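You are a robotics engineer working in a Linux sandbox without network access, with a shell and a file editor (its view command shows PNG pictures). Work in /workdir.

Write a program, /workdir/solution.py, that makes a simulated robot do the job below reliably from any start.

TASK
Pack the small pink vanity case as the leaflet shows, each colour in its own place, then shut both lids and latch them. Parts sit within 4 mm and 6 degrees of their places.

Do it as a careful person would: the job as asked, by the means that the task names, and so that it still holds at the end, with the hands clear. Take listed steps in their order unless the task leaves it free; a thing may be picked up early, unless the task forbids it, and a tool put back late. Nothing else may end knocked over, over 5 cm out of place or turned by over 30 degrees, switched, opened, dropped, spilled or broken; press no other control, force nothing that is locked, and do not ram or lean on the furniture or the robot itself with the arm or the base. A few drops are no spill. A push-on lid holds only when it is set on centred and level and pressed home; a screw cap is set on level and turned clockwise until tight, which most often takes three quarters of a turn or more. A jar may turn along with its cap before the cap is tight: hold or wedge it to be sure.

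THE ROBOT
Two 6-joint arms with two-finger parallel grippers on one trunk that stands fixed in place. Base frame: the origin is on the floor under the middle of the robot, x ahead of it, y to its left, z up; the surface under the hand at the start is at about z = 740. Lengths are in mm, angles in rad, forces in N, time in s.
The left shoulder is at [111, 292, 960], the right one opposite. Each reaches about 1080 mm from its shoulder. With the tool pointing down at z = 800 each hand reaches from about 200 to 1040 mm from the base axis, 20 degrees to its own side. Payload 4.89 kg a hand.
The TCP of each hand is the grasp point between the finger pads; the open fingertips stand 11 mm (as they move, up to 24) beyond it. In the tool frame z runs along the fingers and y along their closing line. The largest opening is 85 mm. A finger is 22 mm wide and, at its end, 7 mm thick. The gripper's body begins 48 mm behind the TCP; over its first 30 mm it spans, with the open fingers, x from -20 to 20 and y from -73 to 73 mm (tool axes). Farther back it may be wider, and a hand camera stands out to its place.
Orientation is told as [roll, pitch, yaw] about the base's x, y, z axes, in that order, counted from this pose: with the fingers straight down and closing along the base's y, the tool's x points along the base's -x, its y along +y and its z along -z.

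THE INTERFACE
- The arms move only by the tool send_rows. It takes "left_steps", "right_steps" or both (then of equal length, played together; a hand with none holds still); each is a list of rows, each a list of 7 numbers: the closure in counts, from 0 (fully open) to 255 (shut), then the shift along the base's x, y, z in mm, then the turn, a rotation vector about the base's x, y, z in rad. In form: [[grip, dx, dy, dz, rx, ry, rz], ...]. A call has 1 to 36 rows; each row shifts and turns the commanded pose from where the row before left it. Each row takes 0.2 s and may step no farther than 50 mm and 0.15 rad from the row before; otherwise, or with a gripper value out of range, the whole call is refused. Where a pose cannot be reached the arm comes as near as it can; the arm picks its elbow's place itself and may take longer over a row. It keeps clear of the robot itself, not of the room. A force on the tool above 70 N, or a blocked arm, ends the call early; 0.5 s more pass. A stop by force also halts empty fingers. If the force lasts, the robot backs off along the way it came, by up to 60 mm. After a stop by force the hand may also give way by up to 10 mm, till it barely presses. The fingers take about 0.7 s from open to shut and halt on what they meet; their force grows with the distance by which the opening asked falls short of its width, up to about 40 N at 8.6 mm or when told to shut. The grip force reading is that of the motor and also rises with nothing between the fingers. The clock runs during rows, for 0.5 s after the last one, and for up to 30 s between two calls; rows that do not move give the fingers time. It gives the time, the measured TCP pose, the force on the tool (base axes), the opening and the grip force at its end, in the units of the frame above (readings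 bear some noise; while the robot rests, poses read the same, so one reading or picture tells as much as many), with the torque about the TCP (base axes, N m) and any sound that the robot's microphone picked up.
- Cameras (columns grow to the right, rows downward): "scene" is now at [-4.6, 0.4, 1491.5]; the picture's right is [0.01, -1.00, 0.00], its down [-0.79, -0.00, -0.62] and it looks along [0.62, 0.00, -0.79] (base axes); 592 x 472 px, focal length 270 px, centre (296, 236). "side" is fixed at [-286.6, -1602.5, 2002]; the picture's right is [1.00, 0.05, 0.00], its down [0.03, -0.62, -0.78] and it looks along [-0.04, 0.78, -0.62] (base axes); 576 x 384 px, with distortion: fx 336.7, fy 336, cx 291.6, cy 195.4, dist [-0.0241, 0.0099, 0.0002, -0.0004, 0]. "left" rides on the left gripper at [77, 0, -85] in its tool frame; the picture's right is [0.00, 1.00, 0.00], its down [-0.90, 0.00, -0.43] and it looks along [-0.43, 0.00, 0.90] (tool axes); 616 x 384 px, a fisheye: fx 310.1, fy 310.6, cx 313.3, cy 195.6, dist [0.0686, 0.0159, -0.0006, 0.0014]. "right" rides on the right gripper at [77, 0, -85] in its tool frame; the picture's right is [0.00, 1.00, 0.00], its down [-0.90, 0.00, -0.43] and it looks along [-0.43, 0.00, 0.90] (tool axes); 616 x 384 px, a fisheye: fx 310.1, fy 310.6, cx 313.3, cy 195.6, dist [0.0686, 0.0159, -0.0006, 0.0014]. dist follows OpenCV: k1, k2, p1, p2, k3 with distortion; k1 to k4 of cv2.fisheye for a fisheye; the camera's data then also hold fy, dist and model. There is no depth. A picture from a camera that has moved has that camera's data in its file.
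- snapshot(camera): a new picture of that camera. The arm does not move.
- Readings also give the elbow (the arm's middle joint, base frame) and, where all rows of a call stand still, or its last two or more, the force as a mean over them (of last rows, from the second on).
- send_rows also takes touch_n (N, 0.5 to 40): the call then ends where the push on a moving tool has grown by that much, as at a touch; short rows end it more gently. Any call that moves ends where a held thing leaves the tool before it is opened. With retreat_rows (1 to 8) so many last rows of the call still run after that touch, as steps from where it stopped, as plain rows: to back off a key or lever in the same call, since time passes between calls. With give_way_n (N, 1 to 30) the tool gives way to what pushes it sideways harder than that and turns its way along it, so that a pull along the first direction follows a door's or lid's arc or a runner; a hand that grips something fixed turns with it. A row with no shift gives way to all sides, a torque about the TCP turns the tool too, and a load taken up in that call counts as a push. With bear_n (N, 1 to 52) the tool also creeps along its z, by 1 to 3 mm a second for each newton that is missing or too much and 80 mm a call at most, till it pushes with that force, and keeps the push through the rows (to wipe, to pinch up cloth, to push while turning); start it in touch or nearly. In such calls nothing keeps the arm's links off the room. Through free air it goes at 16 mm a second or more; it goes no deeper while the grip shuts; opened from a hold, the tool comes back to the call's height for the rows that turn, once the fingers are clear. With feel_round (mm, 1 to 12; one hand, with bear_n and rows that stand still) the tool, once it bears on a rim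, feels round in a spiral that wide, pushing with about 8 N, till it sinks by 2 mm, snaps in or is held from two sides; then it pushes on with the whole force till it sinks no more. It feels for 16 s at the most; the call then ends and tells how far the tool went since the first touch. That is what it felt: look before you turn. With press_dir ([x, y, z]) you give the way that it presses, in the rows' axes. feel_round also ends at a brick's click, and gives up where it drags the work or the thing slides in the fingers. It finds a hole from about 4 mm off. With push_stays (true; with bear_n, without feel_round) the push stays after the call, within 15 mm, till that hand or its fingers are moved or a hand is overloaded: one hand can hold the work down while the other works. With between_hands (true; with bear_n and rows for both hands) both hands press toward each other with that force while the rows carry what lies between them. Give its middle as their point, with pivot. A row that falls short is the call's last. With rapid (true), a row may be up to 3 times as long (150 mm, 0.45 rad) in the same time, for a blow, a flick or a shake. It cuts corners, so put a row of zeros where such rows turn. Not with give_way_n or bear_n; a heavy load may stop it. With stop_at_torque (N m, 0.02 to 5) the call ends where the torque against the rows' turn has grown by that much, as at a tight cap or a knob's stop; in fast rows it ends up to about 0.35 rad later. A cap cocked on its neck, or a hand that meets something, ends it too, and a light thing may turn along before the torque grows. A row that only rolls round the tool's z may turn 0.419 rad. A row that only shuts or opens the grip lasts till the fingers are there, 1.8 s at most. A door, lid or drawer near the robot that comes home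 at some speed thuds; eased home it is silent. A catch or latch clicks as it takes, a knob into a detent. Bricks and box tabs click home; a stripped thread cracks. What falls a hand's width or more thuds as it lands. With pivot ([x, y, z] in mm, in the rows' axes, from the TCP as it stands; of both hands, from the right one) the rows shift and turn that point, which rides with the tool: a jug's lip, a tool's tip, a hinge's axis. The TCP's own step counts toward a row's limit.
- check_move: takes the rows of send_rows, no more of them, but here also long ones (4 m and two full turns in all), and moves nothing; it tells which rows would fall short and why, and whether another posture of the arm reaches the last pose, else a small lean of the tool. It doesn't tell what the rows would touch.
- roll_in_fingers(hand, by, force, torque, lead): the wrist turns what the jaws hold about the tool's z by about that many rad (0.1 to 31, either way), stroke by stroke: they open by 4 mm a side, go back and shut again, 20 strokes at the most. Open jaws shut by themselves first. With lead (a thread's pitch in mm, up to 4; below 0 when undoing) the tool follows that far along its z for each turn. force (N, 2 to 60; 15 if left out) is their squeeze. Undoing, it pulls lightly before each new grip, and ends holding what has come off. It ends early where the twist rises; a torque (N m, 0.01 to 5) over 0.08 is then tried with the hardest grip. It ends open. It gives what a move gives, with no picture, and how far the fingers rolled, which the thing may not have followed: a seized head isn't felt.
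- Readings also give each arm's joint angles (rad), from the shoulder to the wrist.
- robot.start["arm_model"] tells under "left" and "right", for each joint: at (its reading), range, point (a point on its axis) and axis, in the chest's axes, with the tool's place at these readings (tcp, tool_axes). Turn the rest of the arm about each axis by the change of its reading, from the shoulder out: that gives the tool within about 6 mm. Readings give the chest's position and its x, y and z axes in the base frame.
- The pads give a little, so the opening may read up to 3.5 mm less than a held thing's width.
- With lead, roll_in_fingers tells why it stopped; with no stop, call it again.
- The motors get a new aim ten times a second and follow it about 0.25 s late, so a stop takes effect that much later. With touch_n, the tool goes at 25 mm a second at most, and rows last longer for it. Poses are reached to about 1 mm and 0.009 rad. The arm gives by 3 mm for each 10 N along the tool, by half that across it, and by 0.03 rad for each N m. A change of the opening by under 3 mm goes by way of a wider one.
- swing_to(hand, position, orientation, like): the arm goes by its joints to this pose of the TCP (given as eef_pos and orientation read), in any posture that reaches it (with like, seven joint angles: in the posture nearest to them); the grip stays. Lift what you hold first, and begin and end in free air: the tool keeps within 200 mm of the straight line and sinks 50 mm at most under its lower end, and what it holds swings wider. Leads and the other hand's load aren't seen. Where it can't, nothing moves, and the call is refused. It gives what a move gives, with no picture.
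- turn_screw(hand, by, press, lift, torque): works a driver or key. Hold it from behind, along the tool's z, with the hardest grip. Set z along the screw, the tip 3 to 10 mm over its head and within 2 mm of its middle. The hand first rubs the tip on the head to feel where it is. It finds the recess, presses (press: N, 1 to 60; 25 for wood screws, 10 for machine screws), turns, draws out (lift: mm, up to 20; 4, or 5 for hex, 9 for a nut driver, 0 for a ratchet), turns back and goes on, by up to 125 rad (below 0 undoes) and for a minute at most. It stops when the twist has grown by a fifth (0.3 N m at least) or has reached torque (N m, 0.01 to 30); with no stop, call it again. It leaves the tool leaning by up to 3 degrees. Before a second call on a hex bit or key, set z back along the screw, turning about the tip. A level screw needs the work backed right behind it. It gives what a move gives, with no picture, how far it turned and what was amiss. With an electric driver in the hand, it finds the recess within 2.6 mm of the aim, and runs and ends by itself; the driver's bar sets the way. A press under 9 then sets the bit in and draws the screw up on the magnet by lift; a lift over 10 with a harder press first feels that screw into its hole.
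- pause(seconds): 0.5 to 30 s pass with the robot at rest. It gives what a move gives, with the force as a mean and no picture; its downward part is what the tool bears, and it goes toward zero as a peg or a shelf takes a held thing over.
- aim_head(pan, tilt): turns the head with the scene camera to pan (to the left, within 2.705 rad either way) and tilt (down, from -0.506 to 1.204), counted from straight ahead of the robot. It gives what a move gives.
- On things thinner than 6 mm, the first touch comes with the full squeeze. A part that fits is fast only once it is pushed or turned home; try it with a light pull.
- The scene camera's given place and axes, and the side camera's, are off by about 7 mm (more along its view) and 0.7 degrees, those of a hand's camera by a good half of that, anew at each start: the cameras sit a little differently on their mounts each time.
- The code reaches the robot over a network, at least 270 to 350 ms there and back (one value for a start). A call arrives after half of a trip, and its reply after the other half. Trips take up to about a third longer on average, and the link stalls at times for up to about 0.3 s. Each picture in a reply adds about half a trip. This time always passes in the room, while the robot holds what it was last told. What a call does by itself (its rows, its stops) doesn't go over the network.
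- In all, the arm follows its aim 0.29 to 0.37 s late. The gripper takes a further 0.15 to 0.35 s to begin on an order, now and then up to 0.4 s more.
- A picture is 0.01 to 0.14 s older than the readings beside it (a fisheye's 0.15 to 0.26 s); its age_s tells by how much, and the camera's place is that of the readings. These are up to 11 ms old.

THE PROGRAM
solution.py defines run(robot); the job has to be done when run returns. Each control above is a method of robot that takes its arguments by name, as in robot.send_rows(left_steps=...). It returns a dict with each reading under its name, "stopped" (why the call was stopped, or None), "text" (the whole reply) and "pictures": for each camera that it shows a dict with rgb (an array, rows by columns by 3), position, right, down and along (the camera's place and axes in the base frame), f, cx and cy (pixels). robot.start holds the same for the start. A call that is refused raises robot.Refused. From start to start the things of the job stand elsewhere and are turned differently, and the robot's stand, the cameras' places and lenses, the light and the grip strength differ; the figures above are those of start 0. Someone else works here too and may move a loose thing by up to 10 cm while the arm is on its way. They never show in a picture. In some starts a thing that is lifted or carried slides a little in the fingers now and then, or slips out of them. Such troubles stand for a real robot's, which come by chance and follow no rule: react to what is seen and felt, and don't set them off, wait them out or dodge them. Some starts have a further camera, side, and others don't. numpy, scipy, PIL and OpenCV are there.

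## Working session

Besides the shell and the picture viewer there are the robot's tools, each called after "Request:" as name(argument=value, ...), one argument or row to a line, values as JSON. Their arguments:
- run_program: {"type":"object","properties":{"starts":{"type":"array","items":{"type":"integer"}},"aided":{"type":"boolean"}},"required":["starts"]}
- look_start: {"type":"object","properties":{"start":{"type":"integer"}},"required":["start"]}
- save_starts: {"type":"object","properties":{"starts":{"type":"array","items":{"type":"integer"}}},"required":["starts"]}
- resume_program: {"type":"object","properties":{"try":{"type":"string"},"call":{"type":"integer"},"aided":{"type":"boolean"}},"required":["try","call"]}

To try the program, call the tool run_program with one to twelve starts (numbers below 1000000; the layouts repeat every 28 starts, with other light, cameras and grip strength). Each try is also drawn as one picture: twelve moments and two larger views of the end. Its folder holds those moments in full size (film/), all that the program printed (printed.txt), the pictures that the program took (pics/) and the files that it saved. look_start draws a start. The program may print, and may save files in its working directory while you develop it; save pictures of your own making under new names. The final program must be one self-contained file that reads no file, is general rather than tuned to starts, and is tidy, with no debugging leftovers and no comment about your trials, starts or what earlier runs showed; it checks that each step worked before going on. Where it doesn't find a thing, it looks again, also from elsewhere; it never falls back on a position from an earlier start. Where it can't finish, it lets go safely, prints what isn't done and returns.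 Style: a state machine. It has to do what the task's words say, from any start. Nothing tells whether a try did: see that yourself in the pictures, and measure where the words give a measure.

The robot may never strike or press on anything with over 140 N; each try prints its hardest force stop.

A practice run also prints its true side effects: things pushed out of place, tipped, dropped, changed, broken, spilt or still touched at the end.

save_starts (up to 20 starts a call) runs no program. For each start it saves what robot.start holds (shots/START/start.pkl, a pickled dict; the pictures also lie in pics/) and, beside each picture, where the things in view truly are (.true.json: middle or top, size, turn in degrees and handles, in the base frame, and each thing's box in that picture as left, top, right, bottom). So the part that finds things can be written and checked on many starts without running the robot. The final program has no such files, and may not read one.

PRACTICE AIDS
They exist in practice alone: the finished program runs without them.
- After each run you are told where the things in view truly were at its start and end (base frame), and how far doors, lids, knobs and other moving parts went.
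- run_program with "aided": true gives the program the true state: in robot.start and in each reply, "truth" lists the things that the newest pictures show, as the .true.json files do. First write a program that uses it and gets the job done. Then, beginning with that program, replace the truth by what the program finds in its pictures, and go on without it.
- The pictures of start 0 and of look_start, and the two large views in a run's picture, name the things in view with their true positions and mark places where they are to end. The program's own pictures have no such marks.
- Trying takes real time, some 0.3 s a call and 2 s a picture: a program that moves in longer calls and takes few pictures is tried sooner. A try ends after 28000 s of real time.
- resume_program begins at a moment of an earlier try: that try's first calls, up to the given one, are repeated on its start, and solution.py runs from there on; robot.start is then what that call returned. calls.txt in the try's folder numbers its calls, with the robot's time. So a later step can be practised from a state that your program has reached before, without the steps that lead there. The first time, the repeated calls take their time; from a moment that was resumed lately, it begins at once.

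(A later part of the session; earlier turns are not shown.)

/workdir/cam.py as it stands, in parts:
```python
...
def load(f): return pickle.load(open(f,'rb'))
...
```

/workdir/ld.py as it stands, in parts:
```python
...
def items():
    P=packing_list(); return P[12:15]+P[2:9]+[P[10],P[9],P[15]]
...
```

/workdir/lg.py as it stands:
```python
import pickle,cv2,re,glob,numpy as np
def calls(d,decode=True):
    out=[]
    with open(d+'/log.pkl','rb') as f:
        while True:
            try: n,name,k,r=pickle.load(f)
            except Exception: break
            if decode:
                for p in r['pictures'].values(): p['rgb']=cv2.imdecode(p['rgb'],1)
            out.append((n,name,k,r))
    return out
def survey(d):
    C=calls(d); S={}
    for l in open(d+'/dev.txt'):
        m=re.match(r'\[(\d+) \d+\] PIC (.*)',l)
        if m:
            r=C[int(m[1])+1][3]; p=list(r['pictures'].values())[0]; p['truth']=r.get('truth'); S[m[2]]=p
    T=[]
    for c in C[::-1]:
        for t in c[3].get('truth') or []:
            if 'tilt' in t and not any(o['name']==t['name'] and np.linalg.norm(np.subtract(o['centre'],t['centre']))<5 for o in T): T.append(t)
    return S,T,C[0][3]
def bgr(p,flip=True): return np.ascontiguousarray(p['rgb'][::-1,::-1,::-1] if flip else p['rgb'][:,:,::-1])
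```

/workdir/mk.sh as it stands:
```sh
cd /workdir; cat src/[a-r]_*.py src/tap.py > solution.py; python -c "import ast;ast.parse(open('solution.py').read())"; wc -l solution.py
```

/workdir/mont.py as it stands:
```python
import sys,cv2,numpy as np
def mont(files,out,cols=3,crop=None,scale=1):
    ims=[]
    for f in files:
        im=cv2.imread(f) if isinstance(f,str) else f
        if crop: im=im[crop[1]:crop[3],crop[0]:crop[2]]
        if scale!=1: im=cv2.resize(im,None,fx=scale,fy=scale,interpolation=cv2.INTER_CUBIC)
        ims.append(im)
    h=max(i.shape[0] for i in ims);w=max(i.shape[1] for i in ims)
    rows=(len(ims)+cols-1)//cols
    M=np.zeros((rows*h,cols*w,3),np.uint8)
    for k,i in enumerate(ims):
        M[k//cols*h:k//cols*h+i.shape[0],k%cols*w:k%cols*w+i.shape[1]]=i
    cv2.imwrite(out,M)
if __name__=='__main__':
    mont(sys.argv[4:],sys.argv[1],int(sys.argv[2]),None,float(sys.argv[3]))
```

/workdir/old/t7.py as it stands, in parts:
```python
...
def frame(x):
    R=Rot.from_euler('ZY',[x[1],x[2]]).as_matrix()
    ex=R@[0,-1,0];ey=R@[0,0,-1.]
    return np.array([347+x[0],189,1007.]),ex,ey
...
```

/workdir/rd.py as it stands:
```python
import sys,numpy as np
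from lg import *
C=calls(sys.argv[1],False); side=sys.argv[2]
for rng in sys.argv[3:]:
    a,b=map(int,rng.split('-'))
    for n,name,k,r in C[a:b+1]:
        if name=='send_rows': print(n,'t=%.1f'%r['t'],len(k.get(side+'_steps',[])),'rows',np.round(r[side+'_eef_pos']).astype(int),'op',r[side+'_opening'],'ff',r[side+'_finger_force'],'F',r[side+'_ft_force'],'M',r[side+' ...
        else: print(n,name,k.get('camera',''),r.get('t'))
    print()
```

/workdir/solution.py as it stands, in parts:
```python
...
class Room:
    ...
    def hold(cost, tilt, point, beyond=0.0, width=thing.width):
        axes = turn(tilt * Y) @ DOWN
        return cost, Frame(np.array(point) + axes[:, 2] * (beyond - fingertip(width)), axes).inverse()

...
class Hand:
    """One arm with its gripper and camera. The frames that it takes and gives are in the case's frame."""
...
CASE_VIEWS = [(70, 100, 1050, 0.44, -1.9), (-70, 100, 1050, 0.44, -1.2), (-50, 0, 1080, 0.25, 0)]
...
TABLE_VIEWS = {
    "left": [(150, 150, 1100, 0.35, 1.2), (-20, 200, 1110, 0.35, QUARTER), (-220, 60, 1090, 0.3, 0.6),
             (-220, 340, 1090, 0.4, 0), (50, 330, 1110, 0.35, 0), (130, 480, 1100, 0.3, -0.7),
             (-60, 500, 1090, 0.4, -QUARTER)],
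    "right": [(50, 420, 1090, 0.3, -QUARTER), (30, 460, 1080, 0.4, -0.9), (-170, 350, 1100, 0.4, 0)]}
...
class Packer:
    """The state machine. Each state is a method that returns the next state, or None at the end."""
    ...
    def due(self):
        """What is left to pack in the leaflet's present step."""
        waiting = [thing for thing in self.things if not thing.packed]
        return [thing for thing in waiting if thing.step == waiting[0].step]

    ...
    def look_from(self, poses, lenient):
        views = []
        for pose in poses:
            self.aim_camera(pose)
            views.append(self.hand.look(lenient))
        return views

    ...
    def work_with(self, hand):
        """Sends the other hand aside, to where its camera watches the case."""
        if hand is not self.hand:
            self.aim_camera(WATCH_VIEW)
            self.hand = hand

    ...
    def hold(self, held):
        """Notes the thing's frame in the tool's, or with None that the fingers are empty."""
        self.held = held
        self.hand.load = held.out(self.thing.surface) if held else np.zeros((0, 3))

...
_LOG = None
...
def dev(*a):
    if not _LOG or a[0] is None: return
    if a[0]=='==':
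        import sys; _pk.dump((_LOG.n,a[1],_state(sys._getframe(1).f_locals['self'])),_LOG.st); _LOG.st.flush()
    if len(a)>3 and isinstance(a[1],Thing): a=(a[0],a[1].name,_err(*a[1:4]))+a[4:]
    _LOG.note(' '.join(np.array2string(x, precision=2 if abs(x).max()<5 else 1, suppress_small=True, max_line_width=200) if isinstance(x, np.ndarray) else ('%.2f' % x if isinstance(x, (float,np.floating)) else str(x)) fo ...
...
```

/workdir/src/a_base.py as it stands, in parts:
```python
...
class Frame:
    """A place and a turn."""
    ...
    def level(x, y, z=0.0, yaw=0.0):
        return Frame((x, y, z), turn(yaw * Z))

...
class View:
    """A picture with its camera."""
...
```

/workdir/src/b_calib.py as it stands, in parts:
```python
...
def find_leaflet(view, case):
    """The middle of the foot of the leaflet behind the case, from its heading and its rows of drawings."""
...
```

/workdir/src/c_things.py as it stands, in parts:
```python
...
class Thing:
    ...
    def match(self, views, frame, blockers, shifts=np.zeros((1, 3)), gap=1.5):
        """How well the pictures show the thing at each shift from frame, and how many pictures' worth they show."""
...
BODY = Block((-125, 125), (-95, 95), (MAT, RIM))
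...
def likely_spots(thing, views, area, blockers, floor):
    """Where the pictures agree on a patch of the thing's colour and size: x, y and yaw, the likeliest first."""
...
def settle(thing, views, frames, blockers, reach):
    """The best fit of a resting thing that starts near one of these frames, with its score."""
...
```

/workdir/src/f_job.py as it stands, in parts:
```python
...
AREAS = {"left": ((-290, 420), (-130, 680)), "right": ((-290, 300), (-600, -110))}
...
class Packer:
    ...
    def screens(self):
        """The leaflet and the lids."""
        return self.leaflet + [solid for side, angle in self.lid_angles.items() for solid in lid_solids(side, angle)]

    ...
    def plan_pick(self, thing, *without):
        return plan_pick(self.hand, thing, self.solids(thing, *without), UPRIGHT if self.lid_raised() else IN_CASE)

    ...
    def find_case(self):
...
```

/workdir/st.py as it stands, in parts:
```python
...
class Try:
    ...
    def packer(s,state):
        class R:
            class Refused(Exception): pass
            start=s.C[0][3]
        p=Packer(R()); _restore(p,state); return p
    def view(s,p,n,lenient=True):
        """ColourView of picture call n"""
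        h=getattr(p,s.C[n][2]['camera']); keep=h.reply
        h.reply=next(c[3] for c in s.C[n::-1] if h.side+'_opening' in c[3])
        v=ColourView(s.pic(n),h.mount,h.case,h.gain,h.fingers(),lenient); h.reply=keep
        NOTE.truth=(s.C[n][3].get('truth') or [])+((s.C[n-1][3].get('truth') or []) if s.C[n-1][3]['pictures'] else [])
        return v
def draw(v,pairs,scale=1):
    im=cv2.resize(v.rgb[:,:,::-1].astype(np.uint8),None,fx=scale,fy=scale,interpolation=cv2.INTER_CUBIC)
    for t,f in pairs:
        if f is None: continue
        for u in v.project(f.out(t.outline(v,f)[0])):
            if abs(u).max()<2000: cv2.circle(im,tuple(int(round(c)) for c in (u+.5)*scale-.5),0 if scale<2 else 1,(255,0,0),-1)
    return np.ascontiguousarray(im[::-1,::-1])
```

```bash
cd /workdir; export OMP_NUM_THREADS=1 OPENBLAS_NUM_THREADS=1; python sm.py 026 | cut -c1-190 > o1.txt; awk '/^# 026_start(97|101) /{p=1;n=0} /^# /{if($2!="026_start97" && $2!="026_start101") p=0} {if(!p || n++<28) print}' o1.txt
```

```text
# 026_start91 L7 [391 921] The case is packed, shut and latched.
   29  cpu 32.5
   172  held yellow nail lacquer at [ -2. 1.9 886.6] ERR [ 0. -0.1 1.6] tilt 0.0/0 dyaw 0.0 [ 0.6 0. 12.9] -0.11 16.50
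   172  == carry yellow nail lacquer
   327  held lemon box at [ 57.4 -42.6 870.4] ERR [ 0.4 -0.6 -0.6] tilt 4.1/3 dyaw -0.1 [-2.15 0. 3. ] -79.23 50.90
   327  == carry lemon box
   350  held lilac box at [-54.2 41. 871.6] ERR [ 1.8 0. -0.4] tilt 3.1/4 dyaw -0.1 [-0.89 0. 3.37] 55.20 51.90
   350  == carry lilac box
   364  == inspect lilac box
   boxes tr[0.3,0.4] gr[-1.8,-0.7]/[-2.0,-1.0] wh[-1.1,0.4]/[-1.0,1.0] le[-0.7,-0.5]/[-1.0,-0.0] li[-2.3,-0.3]/[-2.0,-1.0]
# 026_start92 L8 [435 975] The case is packed, shut and latched.
   29  cpu 24.3
   94  == recover purple lip colour
   94  DROPPED purple lip colour [-158.3 502.3 921.8]
   95 recover STOP stopped in row 1 (left hand): the held thing left the tool; the commanded pose is now the measu
   95  == search purple lip colour
   109  ends purple lip colour 0.66 0.56
   109  found purple lip colour at [-130.2 477.9 753.9] ERR [ 0.8 -1.1 -0.1] tilt 85.6/86 dyaw 0.0 0.66
   378  held lemon box at [ 57.6 -42.8 875.2] ERR [-0.4 0.2 -0.8] tilt 2.6/2 dyaw 0.1 [-0.44 0. 0.3 ] -48.36 50.90
   378  == carry lemon box
   426 shut_lid heard: thud
   boxes tr[0.6,0.3] gr[-0.9,-0.1]/[-1.0,-1.0] li[0.2,0.1]/[1.0,0.0] le[-0.5,-1.1]/[-1.0,-0.0] wh[0.5,-0.5]/[1.0,-0.0]
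# 026_start93 L9 [446 1008] The case is packed, shut and latched.
   29  cpu 25.4
   48  found back divider at [ 110.6 -322.3 781.6] ERR [-2.4 -0.3 5.6] tilt 2.4/2 dyaw -0.2 0.68
   66  sits front divider at [-43.5 -2.6 781. ] ERR [-3.5 -1.6 0. ] tilt 0.0/0 dyaw -0.0 0.42 [-2.56 3.45 0. ] 1
   76  held back divider at [ 40.7 -1.5 888.9] ERR [ 0.7 0.5 -0.1] tilt 0.3/1 dyaw -0.6 [1.6 0. 6.2] 0.14 2.80
   76  == carry back divider
   242  hover brown skin tint at [231.9 355.4 751. ] ERR [-1.1 -0.6 -7. ] tilt 94.5/90 dyaw 0.0 0.76 [-2.3 0.2 -7.4]
   242  == search brown skin tint
   256  found brown skin tint at [234. 355.4 758.2] ERR [ 1. -0.6 0.2] tilt 92.7/90 dyaw 0.0 0.50
   306  held tray at [ -1.3 1.3 876.6] ERR [-0.3 0.3 -2.4] tilt 0.8/0 dyaw 0.3 [2.1 0. 9.4] 0.14 6.00
   306  == carry tray
   338  == inspect lemon box
   344  AMISS lemon box at [ 57.2 -46.3 842.8] ERR [ 0.2 -0.3 0.8] tilt 2.2/0 dyaw -0.1 0.89
   boxes tr[0.3,-0.5] le[0.0,-0.5]/[-1.0,-0.0] wh[0.7,0.2]/[1.0,1.0] gr[-2.1,1.0]/[-3.0,0.0] li[-1.0,0.4]/[-1.0,0.0]
# 026_start94 L10 [398 909] The case is packed, shut and latched.
   29  ends pink lip colour 0.57 0.68
   29  cpu 21.2
   boxes tr[0.7,-0.8] gr[-0.5,-0.3]/[-1.0,-1.0] li[-0.8,-0.5]/[-0.0,-1.0] wh[-0.0,-0.1]/[-0.0,-0.0] le[-0.3,-1.0]/[0.0,-1.0]
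# 026_start95 L11 [382 867] The case is packed, shut and latched.
   29  ends purple lip colour 0.32 0.35
   29  cpu 21.4
   boxes tr[-1.0,0.1] gr[-0.0,-0.4]/[0.0,-1.0] wh[-1.1,1.3]/[-1.0,1.0] li[0.3,0.5]/[1.0,0.0] le[0.0,-0.2]/[0.0,-0.0]
# 026_start96 L12 [377 856] The case is packed, shut and latched.
   boxes tr[0.3,-0.2] wh[0.5,-0.7]/[-0.0,-0.0] le[-1.6,-1.1]/[-2.0,-0.0] gr[0.8,-1.2]/[0.0,-1.0] li[1.0,-0.4]/[1.0,-1.0]
# 026_start97 L13 [548 1224] Not done: white box, left lid, right lid, back latch, front latch
   29  ends pink lip colour 0.31 0.39
   29  ends orange lip colour 0.74 0.65
   29  found white box at [284.2 321.5 750.9] ERR [20.2 17.5 0.9] tilt 2.7/0 dyaw 89.5 0.62
   29  cpu 25.5
   328  == search lilac box
   342  found lilac box at [127.2 197.7 755.8] ERR [ 0.2 -0.3 -0.2] tilt 1.1/0 dyaw 0.0 0.73
   379  == make_room white box
   379  == search white box
   393  found white box at [264.4 295. 750. ] ERR [ 0.4 -9. 0. ] tilt 1.7/0 dyaw 1.4 0.64
   393  == make_room white box
   393  == search white box
   407  found white box at [284.4 321.4 750.5] ERR [20.4 17.4 0.5] tilt 2.6/0 dyaw 89.5 0.61
   407  == make_room white box
   407  == search white box
   421  found white box at [284.8 321.5 750.5] ERR [20.8 17.5 0.5] tilt 2.5/0 dyaw 89.8 0.62
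   421  == make_room white box
   421  == search white box
   435  found white box at [284.1 321.3 751.2] ERR [20.1 17.3 1.2] tilt 3.2/0 dyaw 89.3 0.61
   435  == make_room white box
   435  == search white box
   449  found white box at [284.6 321.7 750.3] ERR [20.6 17.7 0.3] tilt 2.1/0 dyaw 89.9 0.61
   449  == make_room white box
   449  == search white box
   463  found white box at [264.7 293.1 749.4] ERR [ 0.7 -10.9 -0.6] tilt 1.3/0 dyaw 0.9 0.66
   463  == make_room white box
   463  == search white box
   477  found white box at [264.5 293.1 749.8] ERR [ 0.5 -10.9 -0.2] tilt 1.2/0 dyaw 0.6 0.64
# 026_start98 L14 [375 881] The case is packed, shut and latched.
   29  cpu 23.9
   boxes tr[-1.0,0.5] gr[-0.3,-0.0]/[-1.0,0.0] wh[0.3,-0.4]/[-0.0,-0.0] le[-0.4,-0.5]/[-1.0,-0.0] li[-0.2,-0.5]/[-0.0,-1.0]
# 026_start99 L15 [502 1119] The case is packed, shut and latched.
   48  found back divider at [ 111.2 -321.8 780.4] ERR [-1.8 0.2 4.4] tilt 1.8/2 dyaw -0.3 0.65
   84  == inspect back divider
   256  hover brown skin tint at [-17.7 492.4 752. ] ERR [-0.7 -2.6 -5. ] tilt 91.0/90 dyaw 0.0 0.75 [-0.2 -1.3 -7.5]
   256  == search brown skin tint
   270  found brown skin tint at [-17.5 494.1 758.7] ERR [-0.5 -0.9 1.7] tilt 93.9/90 dyaw 0.0 0.59
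   299 approach STOP stopped in row 18 (right hand): the force on the tool changed by as much as was asked; the comm
   303  == search tray
   309  found tray at [ -50.7 -245.6 766.1] ERR [ -0.7 -10.6 0.1] tilt 1.0/0 dyaw 0.4 0.66
   319  held tray at [ 0.4 -14.4 878.7] ERR [ 0.4 -2.4 -5.3] tilt 0.2/1 dyaw -0.4 [10. 0. 9.8] -0.67 5.80
   319  == carry tray
   323  held tray at [ -0.2 -0.4 885. ] ERR [-0.2 -2.4 -5. ] tilt 0.2/1 dyaw -0.4 [-0.11 0. -0.08] -0.69 5.80
   343  seat [0. 0. 0.] [-0.6 -0.1 11.8]
   344  == carry lilac box
   350  seat [0. 0. 0.] [-0.1 0.1 12.2]
   351  == carry lilac box
   357  seat [0. 0. 0.] [ 0.1 0.4 12.4]
   358  == carry lilac box
   364  seat [0. 0. 0.] [ 0. -0.7 12.5]
   365  == carry lilac box
   388  seat [0. 0. 0.] [-0.3 0.1 6. ]
   407  seat [0. 0. 0.] [ 0.4 0.1 12.8]
   408  == carry lilac box
   414  seat [0. 0. 0.] [ 0.1 0.6 12.8]
   415  == carry lilac box
   423  seat [0. 0. 0.] [-0.1 -1. 12.6]
   424  == carry lilac box
   boxes tr[1.3,-0.0] wh[-0.5,0.4]/[-0.0,2.0] li[0.1,0.3]/[-0.0,0.0] gr[-0.3,0.4]/[-1.0,0.0] le[-0.6,-0.9]/[-1.0,1.0]
# 026_start100 L16 [394 920] The case is packed, shut and latched.
   328  == make_room lemon box
   328  shove lemon box 50 [-0.86 0.51 0. ] [-0.33 -0.55 -0.76]
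   333  == search lemon box
   347  found lemon box at [ -7.2 247.7 755.9] ERR [-0.2 -0.3 -0.1] tilt 0.5/0 dyaw -0.3 0.84
   boxes tr[0.3,-0.3] gr[0.2,-0.4]/[0.0,-1.0] wh[-0.3,-1.1]/[-0.0,-1.0] li[-1.6,-0.6]/[-1.0,-1.0] le[1.3,-1.1]/[1.0,-0.0]
# 026_start101 L17 [168 402] r, blue nail lacquer, cream skin tint, brown skin tint, tray, green box, lemon box, lilac box, white box, left lid, right lid, back latch, front latch
   29  ends purple lip colour 0.81 0.67
   29  ends orange lip colour 0.80 0.70
   55 carry STOP stopped in row 10 (right hand): the held thing left the tool; the commanded pose is now the mea
   55 carry heard: thud
   55  == recover front divider
   55  DROPPED front divider [ 99.8 -232. 999.2]
   56  == search front divider
   62  found back divider at [ 117.1 -319.1 768.2] ERR [-0.9 -8.1 -6.8] tilt 12.3/14 dyaw -1.0 0.63
   62  found front divider at [ 259.5 -132.1 773. ] ERR [141.5 178.9 -2. ] tilt 0.1/14 dyaw -55.2 0.10
   68  found inside front divider at [-101.5 2.2 795.4] ERR [-219.5 313.2 20.4] tilt 4.3/14 dyaw -3.3 0.05
   78  found front divider at [ 233.9 -164.8 773.2] ERR [115.9 146.2 -1.8] tilt 0.9/14 dyaw -39.7 0.10
   78  == search front divider
   84  found front divider at [ 252.2 -133.7 773.1] ERR [134.2 177.3 -1.9] tilt 0.2/14 dyaw -45.9 0.10
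   90  found inside front divider at [-101.5 2.3 794.4] ERR [-219.5 313.3 19.4] tilt 4.0/14 dyaw -3.3 0.06
   100  found front divider at [ 112.6 -187.4 771.9] ERR [ -5.4 123.6 -3.1] tilt 4.7/14 dyaw 8.6 0.13
   104  == search front divider
   110  found front divider at [ -5.5 -106.8 776. ] ERR [-123.5 204.2 1. ] tilt 0.9/14 dyaw 89.2 0.12
   120  found front divider at [ 223.9 -174.3 774.1] ERR [105.9 136.7 -0.9] tilt 4.1/14 dyaw -40.1 0.09
   123  == search front divider
   129  found front divider at [ 216.9 -169.2 773.9] ERR [ 98.9 141.8 -1.1] tilt 1.4/14 dyaw -46.9 0.11
   135  found inside front divider at [ 27. -97. 794.5] ERR [-91. 214. 19.5] tilt 0.0/14 dyaw 89.0 0.09
   145  found front divider at [ 265.3 -125.6 773.1] ERR [147.3 185.4 -1.9] tilt 0.1/14 dyaw -41.8 0.09
   145  == search front divider
   151  found front divider at [ 255. -136.7 773. ] ERR [137. 174.3 -2. ] tilt 0.2/14 dyaw -57.6 0.11
   157  found inside front divider at [ 30.9 -97. 794.5] ERR [-87.1 214. 19.5] tilt 0.1/14 dyaw 88.9 0.09
   167  found front divider at [ 235.8 -161.5 773.7] ERR [117.8 149.5 -1.3] tilt 1.9/14 dyaw -39.8 0.09
   167  == give_up front divider
# 026_start102 L18 [393 910] The case is packed, shut and latched.
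   29  cpu 28.0
   334  == search green box
   348  found green box at [247.3 509.7 748.2] ERR [ 0.3 0.7 -1.8] tilt 1.1/0 dyaw -0.2 0.77
   boxes tr[0.2,-0.2] wh[-0.5,0.6]/[-1.0,1.0] li[-0.8,0.1]/[-1.0,-1.0] le[0.6,0.6]/[0.0,1.0] gr[-1.0,0.8]/[-2.0,0.0]
```

```bash
cd /workdir && cat pv.py; sed -n '/^\[48 /,/^\[62 /p' runs/026_start101/dev.txt | cut -c1-220; python rd.py runs/026_start101 right 49-57; python pv.py runs/026_start101 2 1 58 60 62 72
```

```text
import sys
from lg import *
from mont import mont
C=calls(sys.argv[1],False); ims=[]
for n in map(int,sys.argv[4:]):
    p=list(C[n][3]['pictures'].values())[0]; p['rgb']=cv2.imdecode(p['rgb'],1); im=bgr(p); cv2.putText(im,str(n),(5,20),0,.6,(0,0,255),2); ims.append(im)
mont(ims,'v/a.png',int(sys.argv[2]),scale=float(sys.argv[3]))
[48 118] found back divider at [ 113.2 -321.8  777.1] ERR [0.2 0.2 1.1] tilt 1.6/2 dyaw -0.2 0.66
[48 118] found front divider at [ 150.6 -321.6  775.6] ERR [-0.4  0.4 -0.4] tilt 2.8/2 dyaw -0.1 0.73
[48 118] found tray at [ -38.5 -358.8  765.1] ERR [-0.5  0.2 -0.9] tilt 0.5/0 dyaw 0.4 0.92
[48 118] == choose 
[48 118] plan back divider 0 0 3.72 3.26 13 [ 0.  0. 15.]
[48 118] plan front divider 0 0 3.72 3.23 13 [ 0.  0. 15.]
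[48 118] == approach front divider
[48 118] cpu 2.1
[51 125] hover front divider at [ 151.9 -322.6  776. ] ERR [ 0.9 -0.6  0. ] tilt 2.7/2 dyaw 1.5 0.47 [ 1.23 -0.97  0.41]
[51 125] others [('back d', 0.64, 0.62), ('tray', 0.8, 0.78)]
[52 130] == lift front divider
[53 131] grip 2.80 [-1.39 -0.61 -0.44]
[54 134] == carry front divider
[55 137] STOP stopped in row 10 (right hand): the held thing left the tool; the commanded pose is now the measured one
[55 137] heard: thud
[55 137] == recover front divider
[55 137] DROPPED front divider [  99.8 -232.   999.2]
[56 138] == search front divider
[62 151] found back divider at [ 117.1 -319.1  768.2] ERR [-0.9 -8.1 -6.8] tilt 12.3/14 dyaw -1.0 0.63
49 t=124.9 16 rows [ 580 -353  874] op 13.6 ff 0.0 F [-0.2, 0.3, 0.6] M [0.0, -0.02, 0.01]  []
50 check_move  None
51 snapshot right None
52 t=129.7 14 rows [ 582 -353  808] op 13.6 ff 0.1 F [-0.3, 0.4, 0.9] M [0.0, 0.02, 0.02]  []
53 t=131.2 1 rows [ 582 -354  807] op 2.8 ff 34.7 F [-3.0, -0.5, -0.2] M [-0.04, 0.16, 0.0]  []
54 t=133.8 8 rows [ 582 -355  903] op 2.8 ff 34.4 F [0.0, 0.3, 0.0] M [0.01, 0.0, -0.04]  []
55 t=136.7 27 rows [ 534 -277  999] op 0.1 ff 28.2 F [-0.1, 0.1, 0.9] M [0.0, 0.0, -0.06] row 10 (right hand): the held thing left the tool ['heard: thud']
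56 t=138.5 4 rows [ 534 -278  999] op 0.1 ff 27.7 F [-0.2, 0.2, 0.8] M [-0.02, -0.01, -0.01]  []
57 t=144.2 23 rows [ 484 -402  994] op 85.0 ff 0.1 F [0.3, 0.3, 0.0] M [0.03, 0.01, 0.03]  []
```

View /workdir/v/a.png

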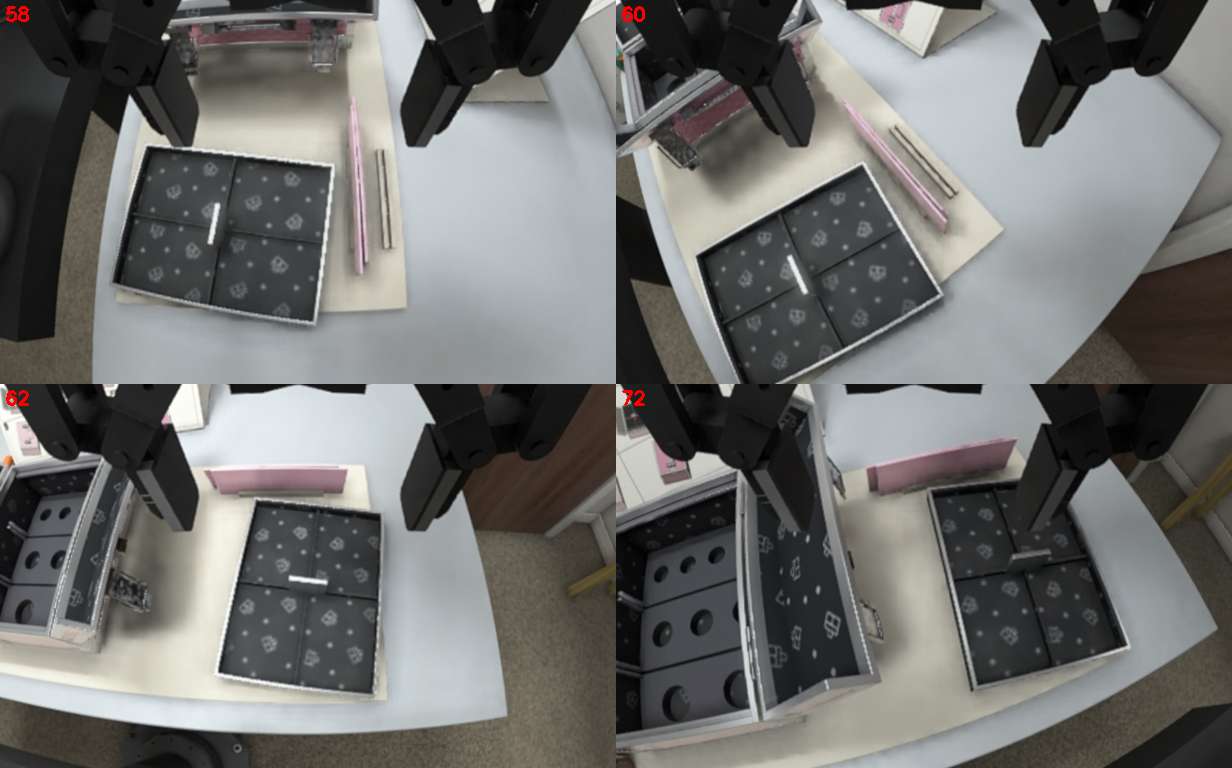

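```bash
cd /workdir && for d in runs/01[4-9]* runs/02[2-6]*; do grep -H -B1 -A12 "== recover" $d/dev.txt | grep -E "DROPPED|found .*" | head -3 | sed 's/runs.//;s/.dev.txt//' | cut -c1-170; done; ls -d runs/01[4-9]* runs/02[2-6]* | wc -l; python pv.py runs/026_start97 3 0.8 17 19 21 23 25 27
```

```text
015_start46-[227 534] found cream skin tint at [-27.2 467.7 758. ] ERR [ 0.8 -1.3 -0. ] tilt 89.9/90 dyaw 0.0 0.71
017_start41-[341 928] DROPPED yellow nail lacquer [-24.7 375.8 941.4]
017_start41-[354 952] found yellow nail lacquer at [-25.3 375.4 783.2] ERR [ 0.7 -0.6  1.2] tilt 0.2/0 dyaw 0.0 0.63
017_start41-[551 1343] DROPPED cream skin tint [  44.6  210.1 1037.5]
018_start47-[256 541] DROPPED blue nail lacquer [265.1 395.3 870.5]
018_start47-[269 564] found blue nail lacquer at [280.1 399.2 755.1] ERR [1.1 0.2 0.1] tilt 90.4/90 dyaw 0.0 0.90
018_start48-[215 486] DROPPED blue nail lacquer [-82.3 244.5 916.4]
018_start48-[228 511] found blue nail lacquer at [-100.3  378.5  760.1] ERR [-0.3  0.5  0.1] tilt 87.6/90 dyaw 0.0 0.77
018_start48-[383 849] DROPPED lilac box [  8.5 261.  871.4]
019_start50-[127 296] DROPPED pink lip colour [-130.4  240.8  915.9]
019_start50-[140 320] found pink lip colour at [-128.5  241.1  782.7] ERR [1.5 0.1 0.7] tilt 0.1/0 dyaw 0.0 0.42
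019_start50-[256 566] DROPPED cream skin tint [-127.9  312.7  918.3]
019_start52-[215 475] DROPPED brown skin tint [  -9.3   88.2 1039.7]
019_start52-[228 498] found lemon box at [-42.7 241.6 755.6] ERR [-0.7 -0.4 -0.4] tilt 0.3/0 dyaw 0.1 0.83
019_start52-[228 498] found brown skin tint at [ 57.2 141.9 763.8] ERR [-1.8  0.9 -0.2] tilt 90.4/90 dyaw 0.0 0.57
019_start56-[299 665] DROPPED lilac box [-110.2  526.5  872.8]
019_start56-[312 687] found lilac box at [-111.7  528.3  749. ] ERR [ 1.3  0.3 -1. ] tilt 1.2/0 dyaw -0.5 0.81
019_start59-[209 457] DROPPED red lip colour [  10.5  166.3 1040.5]
019_start59-[222 482] found red lip colour at [-17.3 216.7 783.1] ERR [-0.3 -0.3  1.1] tilt 0.2/0 dyaw 0.0 0.53
019_start60-[360 760] DROPPED white box [ 21.5 117.7 960.1]
019_start60-[373 782] found white box at [ 99.3 265.3 756. ] ERR [-0.7  0.3  0. ] tilt 0.5/0 dyaw 0.1 0.84
026_start101-[55 137] DROPPED front divider [  99.8 -232.   999.2]
026_start101-[62 151] found back divider at [ 117.1 -319.1  768.2] ERR [-0.9 -8.1 -6.8] tilt 12.3/14 dyaw -1.0 0.63
026_start101-[62 151] found front divider at [ 259.5 -132.1  773. ] ERR [141.5 178.9  -2. ] tilt 0.1/14 dyaw -55.2 0.10
026_start92-[94 233] DROPPED purple lip colour [-158.3  502.3  921.8]
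026_start92-[109 258] found purple lip colour at [-130.2  477.9  753.9] ERR [ 0.8 -1.1 -0.1] tilt 85.6/86 dyaw 0.0 0.66
57grep: runs/016_start0/dev.txt: No such file or directory
```

View /workdir/v/a.png

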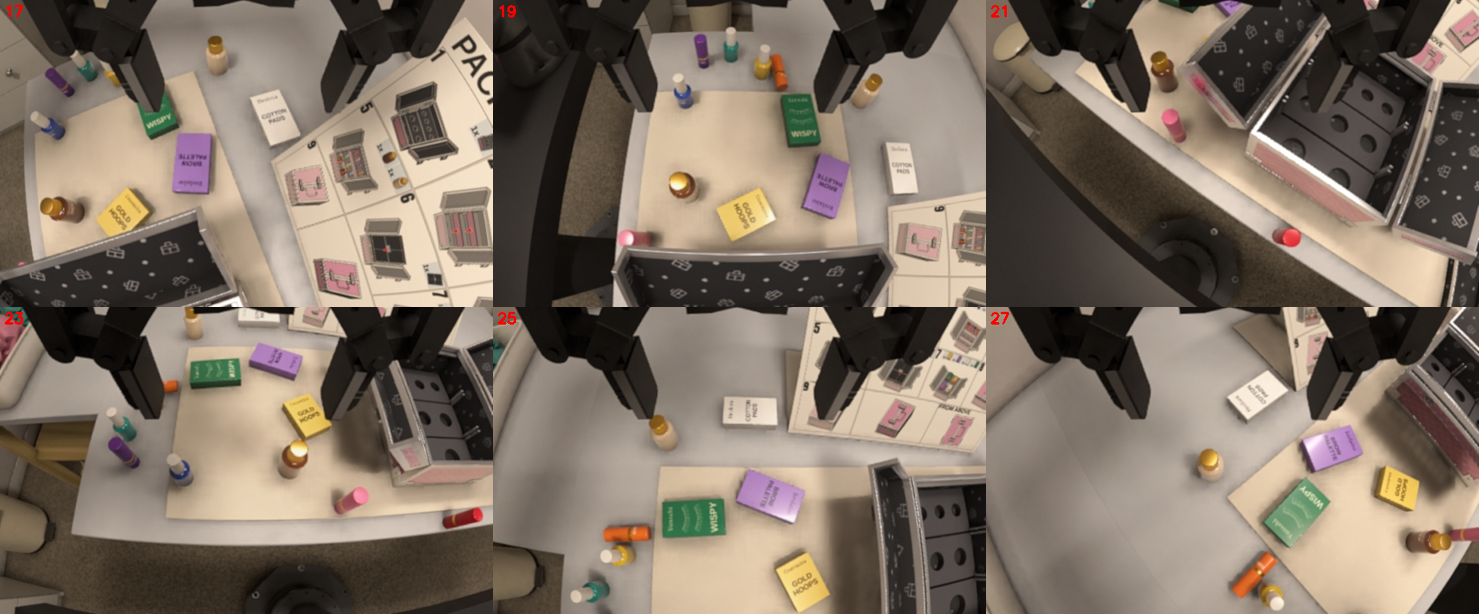

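```bash
cd /workdir && cat > drop_tail.py <<'E'

import random as _rnd
_send,_carry,_survey,_choose=Hand.send,Packer.carry,Packer.survey,Packer.choose
_D={'row':None,'n':0}
def _s(self,rows,**o):
    if _D['row'] is not None and len(rows)>3:
        rows=[[150 if i>=_D['row'] else r[0]]+r[1:] for i,r in enumerate(rows)][:_D['row']+6]; _D['row']=None
        r=_send(self,rows,**o); self.aim=self.tool; return False
    return _send(self,rows,**o)
def _c(self):
    if self.thing.kind in KINDS and not self.tries[self.thing,'devdrop'] and _D['n']<MAXDROPS:
        _D['n']+=1; self.tries[self.thing,'devdrop']=1
        _D['row']=_rnd.Random(int(self.right.mount[0]*1e6)+_D['n']).choice(ROWS); dev('DEVDROP',self.thing.name,_D['row'])
    return _carry(self)
def _sv(self,poses):
    if self.hand is self.right: _survey(self,poses)
def _ch(self):
    if self.due()[0].kind=='tube':
        for t in self.things:
            if t.kind=='tube': t.packed=True
        self.inspected=True
    if self.due()[0].kind not in KINDS: 
        self.work_with(self.left); self.look_from(CASE_VIEWS[:2],True); return None
    self.inspected=True
    return _choose(self)
_loose=Packer.loose
Packer.loose=lambda self:[t for t in _loose(self) if t.kind in('divider','tray')]
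Hand.send,Packer.carry,Packer.survey,Packer.choose=_s,_c,_sv,_ch
_c.__name__,_ch.__name__='carry','choose'
E
cat > drop1.py <<'E'
KINDS=('divider','tray'); MAXDROPS=3; ROWS=range(0,9)
def _rec(self):
    self.hold(None); self.look_from(TABLE_VIEWS['right'][:2],False)
    C=self.right.case.origin
    for x in {tuple(x['centre']):x for x in _LOG.truth}.values():
        if self.thing.kind in x['name']: dev('LANDED',x['name'],np.array(x['centre'])-C,'tilt',x['tilt'],'yaw',x['yaw'])
    self.thing.packed=True; self.thing.frame=None
    return self.choose
Packer.recover=_rec
_pp=Packer.plan_pick
def _p(self,t,*w):
    g=_pp(self,t,*w)
    return g and g._replace(cost=g.cost+t.frame.origin[0])
Packer.plan_pick=_p
E
sh mk.sh; cat drop_tail.py drop1.py >> solution.py; python -c "import ast;ast.parse(open('solution.py').read())"
```

```text
1679 solution.py
```

Request:
run_program(
  starts=[0],
  aided=true,
)

```text
start 0: the program ran to its end; ended at 174 s after 75 calls; force stops 0; side effects: none; picture: runs/027_start0/film.png
truly, at the start (base frame, mm): case divider middle [646.0, -367.0, 776.0], turned -90.0 degrees; case divider middle [684.0, -367.0, 776.0], turned -90.0 degrees; matte lip colour middle [565.0, 168.0, 782.0], turned -179.0 degrees; matte lip colour middle [520.0, 482.0, 776.0], turned 51.0 degrees; matte lip colour middle [585.0, 230.0, 782.0], turned -17.0 degrees; matte lip colour middle [619.0, 164.0, 782.0], turned 158.0 degrees; nail lacquer middle [365.0, 138.0, 782.0], turned 94.0 degrees; nail lacquer middle [438.0, 164.0, 782.0], turned -16.0 degrees; nail lacquer middle [633.0, 353.0, 782.0], turned -172.0 degrees; skin tint middle [465.0, 287.0, 782.0], turned -5.0 degrees; skin tint middle [496.0, 460.0, 758.0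], turned 179.0 degrees; small lift-out tray middle [508.0, -386.0, 766.0], turned 89.0 degrees; wispy lash box middle [827.0, 234.0, 750.0], turned -156.0 degrees; cotton pad box middle [715.0, 236.0, 755.0], turned 83.0 degrees; brow palette middle [421.0, 481.0, 750.0], turned -82.0 degrees; hoop earring box middle [637.0, 434.0, 754.0], turned -153.0 degrees
truly, at the end (base frame, mm): case divider middle [739.0, -390.0, 745.0], turned 102.0 degrees; case divider middle [684.0, -369.0, 776.0], turned -90.0 degrees; matte lip colour middle [565.0, 168.0, 782.0], turned -179.0 degrees; matte lip colour middle [520.0, 482.0, 776.0], turned 51.0 degrees; matte lip colour middle [585.0, 230.0, 782.0], turned -17.0 degrees; matte lip colour middle [619.0, 164.0, 782.0], turned 158.0 degrees; nail lacquer middle [365.0, 138.0, 782.0], turned 94.0 degrees; nail lacquer middle [438.0, 164.0, 782.0], turned -16.0 degrees; nail lacquer middle [633.0, 353.0, 782.0], turned -172.0 degrees; skin tint middle [465.0, 287.0, 782.0], turned -5.0 degrees; skin tint middle [496.0, 460.0, 758.0], turned 179.0 degrees; small lift-out tray middle [524.0, -462.0, 766.0], turned -87.0 degrees; wispy lash box middle [827.0, 234.0, 750.0], turned -156.0 degrees; cotton pad box middle [715.0, 236.0, 755.0], turned 83.0 degrees; brow palette middle [421.0, 481.0, 750.0], turned -82.0 degrees; hoop earring box middle [637.0, 434.0, 754.0], turned -153.0 degrees
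Not done: green box, lemon box, lilac box, white box, left lid, right lid, back latch, front latch
```

```bash
cd /workdir && grep -E "DEVDROP|LANDED|heard" runs/027_start0/dev.txt; grep snapshot runs/027_start0/calls.txt | tail -9 | tr '\n' ';'; python - <<'E'
from lg import *
C=calls('runs/027_start0',False)
print([c[0] for c in C if c[1]=='snapshot'])
print([x for x in C[-2][3].get('truth') or C[-1][3]['truth'] if 'divider' in x['name']])
E
```

```text
[40 95] DEVDROP back divider 7
[46 108] LANDED case divider [ 205.6 -344.9  745. ] tilt 86 yaw 102.00
[46 108] LANDED case divider [ 147.6 -321.9  776. ] tilt 5 yaw -90.00
[52 124] DEVDROP front divider 0
[58 138] LANDED case divider [ 205.6 -344.9  745. ] tilt 86 yaw 102.00
[58 138] LANDED case divider [ 150.6 -323.9  776. ] tilt 1 yaw -90.00
[64 152] DEVDROP tray 4
[70 163] LANDED small lift-out tray [  -9.4 -416.9  766. ] tilt 171 yaw -87.00
46 108.9 s snapshot;49 115.6 s snapshot;56 135.0 s snapshot;58 138.3 s snapshot;61 142.1 s snapshot;68 159.9 s snapshot;70 163.3 s snapshot;73 170.0 s snapshot;75 173.5 s snapshot;[3, 5, 7, 9, 11, 13, 15, 18, 20, 22, 24, 26, 28, 30, 32, 34, 37, 44, 46, 49, 56, 58, 61, 68, 70, 73, 75]
[{'name': 'case divider', 'centre': [739.0, -390.0, 745.0], 'size': [178.0, 3.0, 60.0], 'yaw': 102.0, 'tilt': 86, 'foot_top_z': [740.0, 750.0]}, {'name': 'case divider', 'centre': [684.0, -369.0, 776.0], 'size': [178.0, 3.0, 60.0], 'yaw': -90.0, 'tilt': 1, 'foot_top_z': [746.0, 806.0]}]
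```

```bash
cd /workdir && cat sv.py; cat > t15.py <<'E'
from st import *
T=Try('runs/026_start97'); s=[x for x in T.S if x[1]=='choose'][0]; p=T.packer(s[2]); p.hand=p.left
views=[T.view(p,n,False) for n in range(17,30,2)]
t=p.things[-1]; bl=[BODY]+p.screens()
print(p.leaflet[-1].frame.origin,p.leaflet[-1].frame.yaw)
sp=likely_spots(t,views,AREAS['left'],bl,743)
for x,y,yaw in sp[:8]:
    sc,f=settle(t,views,[Frame.level(x,y,753,yaw)],bl,9); print(x,y,round(yaw,2),round(sc,2),f.origin,round(f.yaw,2))
true=Frame.level(264,304,750,np.radians(88))
print('true',settle(t,views,[true],bl,0)[0],[t.match([v],true,bl) for v in views])
wrong=t.frame
print([t.match([v],wrong,bl) for v in views])
mont([draw(v,[(t,wrong)]) for v in views[:2]+views[4:6]],'v/a.png',2)
t.frame=true; NOTE.verbose=True
for o in p.things[:-1]: o.frame=o.place
print(p.plan_pick(t))
E
export OMP_NUM_THREADS=1 OPENBLAS_NUM_THREADS=1; timeout 300 python t15.py
```

```text
from st import *
for d in sorted(sum((glob.glob('runs/%s*'%r) for r in sys.argv[1:]),[])):
    T=Try(d); st=[x for x in T.S if x[1]=='choose'][0]; p=T.packer(st[2]); old=[t.frame for t in p.things]
    if 0 in [len(T.C[0][3].get('truth',[]))]: continue
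    t0=time.time(); out=''
    for h,k in ((p.left,6),(p.right,3)):
        ns=[c[0] for c in T.C[:st[0]+1] if c[1]=='snapshot' and c[2]['camera']==h.side][5:5+k]
        V=[T.view(p,n,False) for n in ns]; NOTE.truth=sum((T.C[n][3]['truth'] for n in ns),[]); p.hand=h
        for t in p.loose(): t.frame=None
        p.look_from=lambda poses,lenient: V; p.survey(None)
        for t in p.loose():
            o=old[p.things.index(t)]
            if not t.frame or not o or not t.same_place(t.frame,o,2) or t.score<.36: out+='\n    %s %.2f %s'%(t.name,t.score,ERR(t,h,t.frame))
    print(d[5:],'%.0fs'%(time.time()-t0),'pink %.2f'%p.things[3].score,out,flush=True)
[228.18 116.05 740.  ] -0.09999999999999999
262.0 302.0 1.54 0.61 [264.04 296.94 750.97] 1.56
262.0 326.0 1.54 0.67 [264.1  306.96 751.01] 1.5
-182.0 -62.0 1.61 0.35 [-179.67  -52.74  747.55] 1.57
-182.0 -2.0 1.54 0.37 [-180.62  -12.85  748.56] 1.57
282.0 322.0 3.07 0.62 [284.17 321.47 750.91] 3.1
-182.0 58.0 1.54 0.42 [-181.45   53.91  746.4 ] 1.57
246.0 194.0 1.54 0.72 [254.82 192.75 750.45] 1.5
-182.0 -130.0 1.54 0.26 [-180.13 -124.25  753.62] 1.57
true 0.843458229335695 [(array([0.51]), np.float64(0.6132075471698113)), (array([0.67]), np.float64(0.6632653061224489)), (array([0.]), 0.0), (array([0.7]), np.float64(0.7014925373134329)), (array([0.7]), np.float64(0.75)), (array([0.64]), np.float64(0.7961165048543689)), (array([0.73]), np.float64(0.797752808988764))]
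[(array([0.41]), np.float64(0.4423076923076923)), (array([0.47]), np.float64(0.5604395604395604)), (array([0.]), 0.0), (array([0.59]), np.float64(0.6226415094339622)), (array([0.5]), np.float64(0.7341772151898734)), (array([0.41]), np.float64(0.7864077669902912)), (array([0.49]), np.float64(0.7976190476190477))]
     plan white box NONE
None
```

View /workdir/v/a.png

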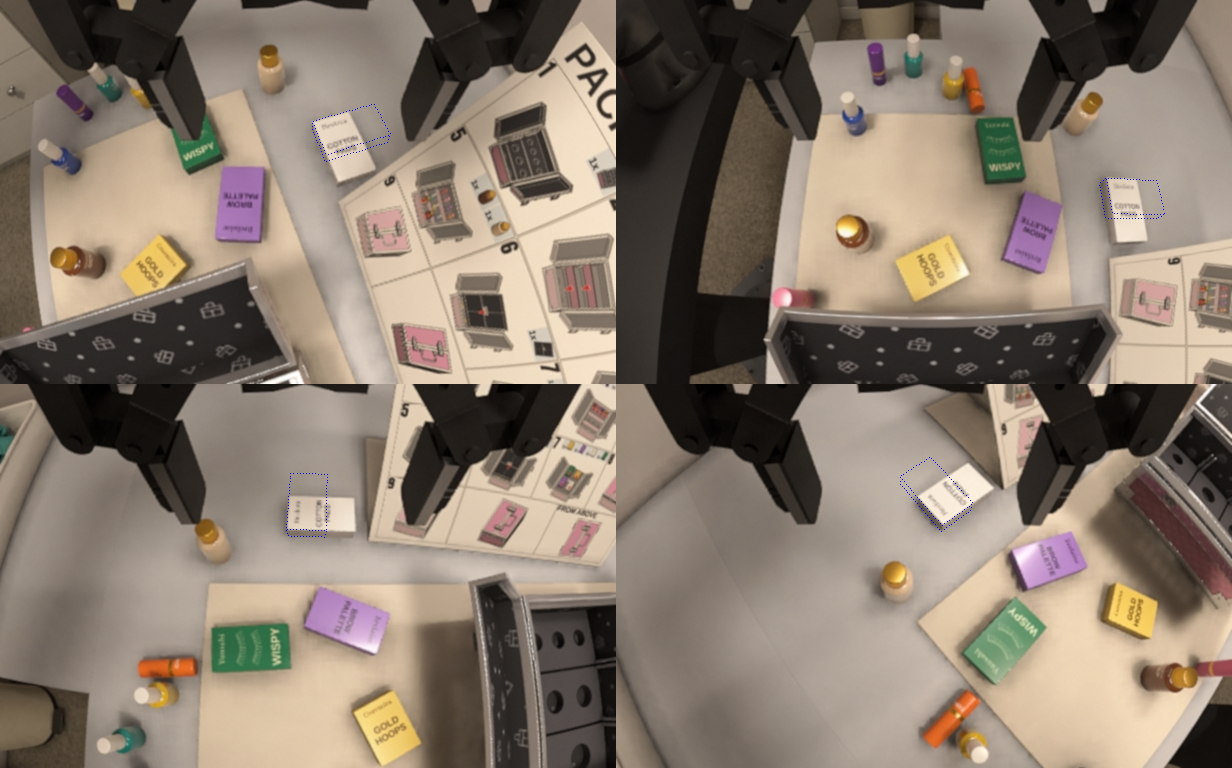

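```bash
cd /workdir && cat > t16.py <<'E'
from st import *
import os
D={}
for d in sorted(glob.glob('runs/01[4789]*')+glob.glob('runs/02[56]*')):
    C=calls(d,False); c=next((c for c in C if c[1]=='snapshot' and c[2]['camera']=='scene'),None)
    if not c: continue
    p=list(c[3]['pictures'].values())[0]; D[int(d.split('start')[1])]=dict(p,rgb=cv2.imdecode(p['rgb'],1))
pickle.dump(D,open('scenes.pkl','wb'))
E
cat > t17.py <<'E'
from st import *
D=pickle.load(open('scenes.pkl','rb')); R={}
for s,p in D.items():
    v=View(p); case=find_case(v); NOTE.lines.clear(); f=find_leaflet(v,case)
    R.setdefault(s%28,[]).append('%d: %s'%(s,NOTE.lines[-1][8:]))
for k in sorted(R): print(k,' | '.join(R[k]))
E
export OMP_NUM_THREADS=1 OPENBLAS_NUM_THREADS=1; timeout 500 python t16.py && timeout 500 python t17.py; python - <<'E'
import pickle,cv2
from mont import mont
D=pickle.load(open('/workdir/scenes.pkl','rb'))
mont([cv2.resize(D[s]['rgb'][130:300,220:450,::-1],None,fx=2.6,fy=2.6,interpolation=cv2.INTER_CUBIC) for s in (97,41,90,101)],'/workdir/v/a.png',2)
E
```

```text
0 28: 203.36 -26.81 0.04 0.24 | 56: 215.91 -23.71 0.02 0.25
1 29: 234.45 -17.90 -0.10 0.28 | 57: 243.45 -11.90 -0.02 0.26
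2 30: 222.18 -3.00 0.12 0.27 | 58: 261.73 3.00 0.14 0.28
3 31: 258.73 23.81 -0.22 0.26 | 59: 246.45 35.81 -0.28 0.26
4 32: 231.18 -83.33 0.06 0.28 | 60: 237.45 -86.33 0.04 0.28
5 33: 218.91 -71.43 -0.10 0.26 | 61: 219.18 -77.43 -0.10 0.26
6 34: 212.91 -124.95 -0.04 0.28 | 90: 194.36 -133.95 0.02 0.23
7 35: 206.64 -47.62 -0.02 0.20 | 91: 197.36 -56.52 -0.06 0.25
8 36: 243.45 -86.33 -0.12 0.27 | 92: 252.73 -9.00 -0.12 0.19
9 37: 215.91 56.52 -0.10 0.23 | 93: 224.91 -47.62 -0.08 0.27
10 38: 234.45 -17.90 -0.06 0.25 | 94: 225.45 5.90 -0.10 0.25
11 39: 222.18 -23.71 -0.06 0.20 | 95: 240.45 -14.90 -0.06 0.25
12 96: 262.00 -14.90 0.12 0.24
13 41: 225.18 35.71 -0.10 0.28 | 97: 228.18 116.05 -0.10 0.23
14 42: 261.73 35.62 -0.18 0.25 | 98: 262.00 50.62 -0.22 0.27
15 43: 252.73 -80.33 0.08 0.26 | 99: 237.45 -56.52 0.02 0.28
16 44: 243.73 -89.24 0.18 0.27 | 100: 255.73 -83.43 0.16 0.22
17 45: 237.45 38.71 0.08 0.27 | 101: 258.73 38.62 0.10 0.20
18 102: 246.45 -59.52 0.10 0.27
19 47: 224.91 -3.00 0.12 0.23
20 48: 262.00 0.00 -0.10 0.22
21 49: 258.73 -3.00 0.10 0.24
22 50: 243.18 -14.81 -0.16 0.25
23 51: 240.18 86.33 -0.06 0.29
24 52: 237.45 -23.81 0.12 0.28
25 53: 200.91 29.71 0.00 0.26
26 54: 225.18 -47.62 0.02 0.26
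27 55: 252.45 -0.10 0.14 0.27
```

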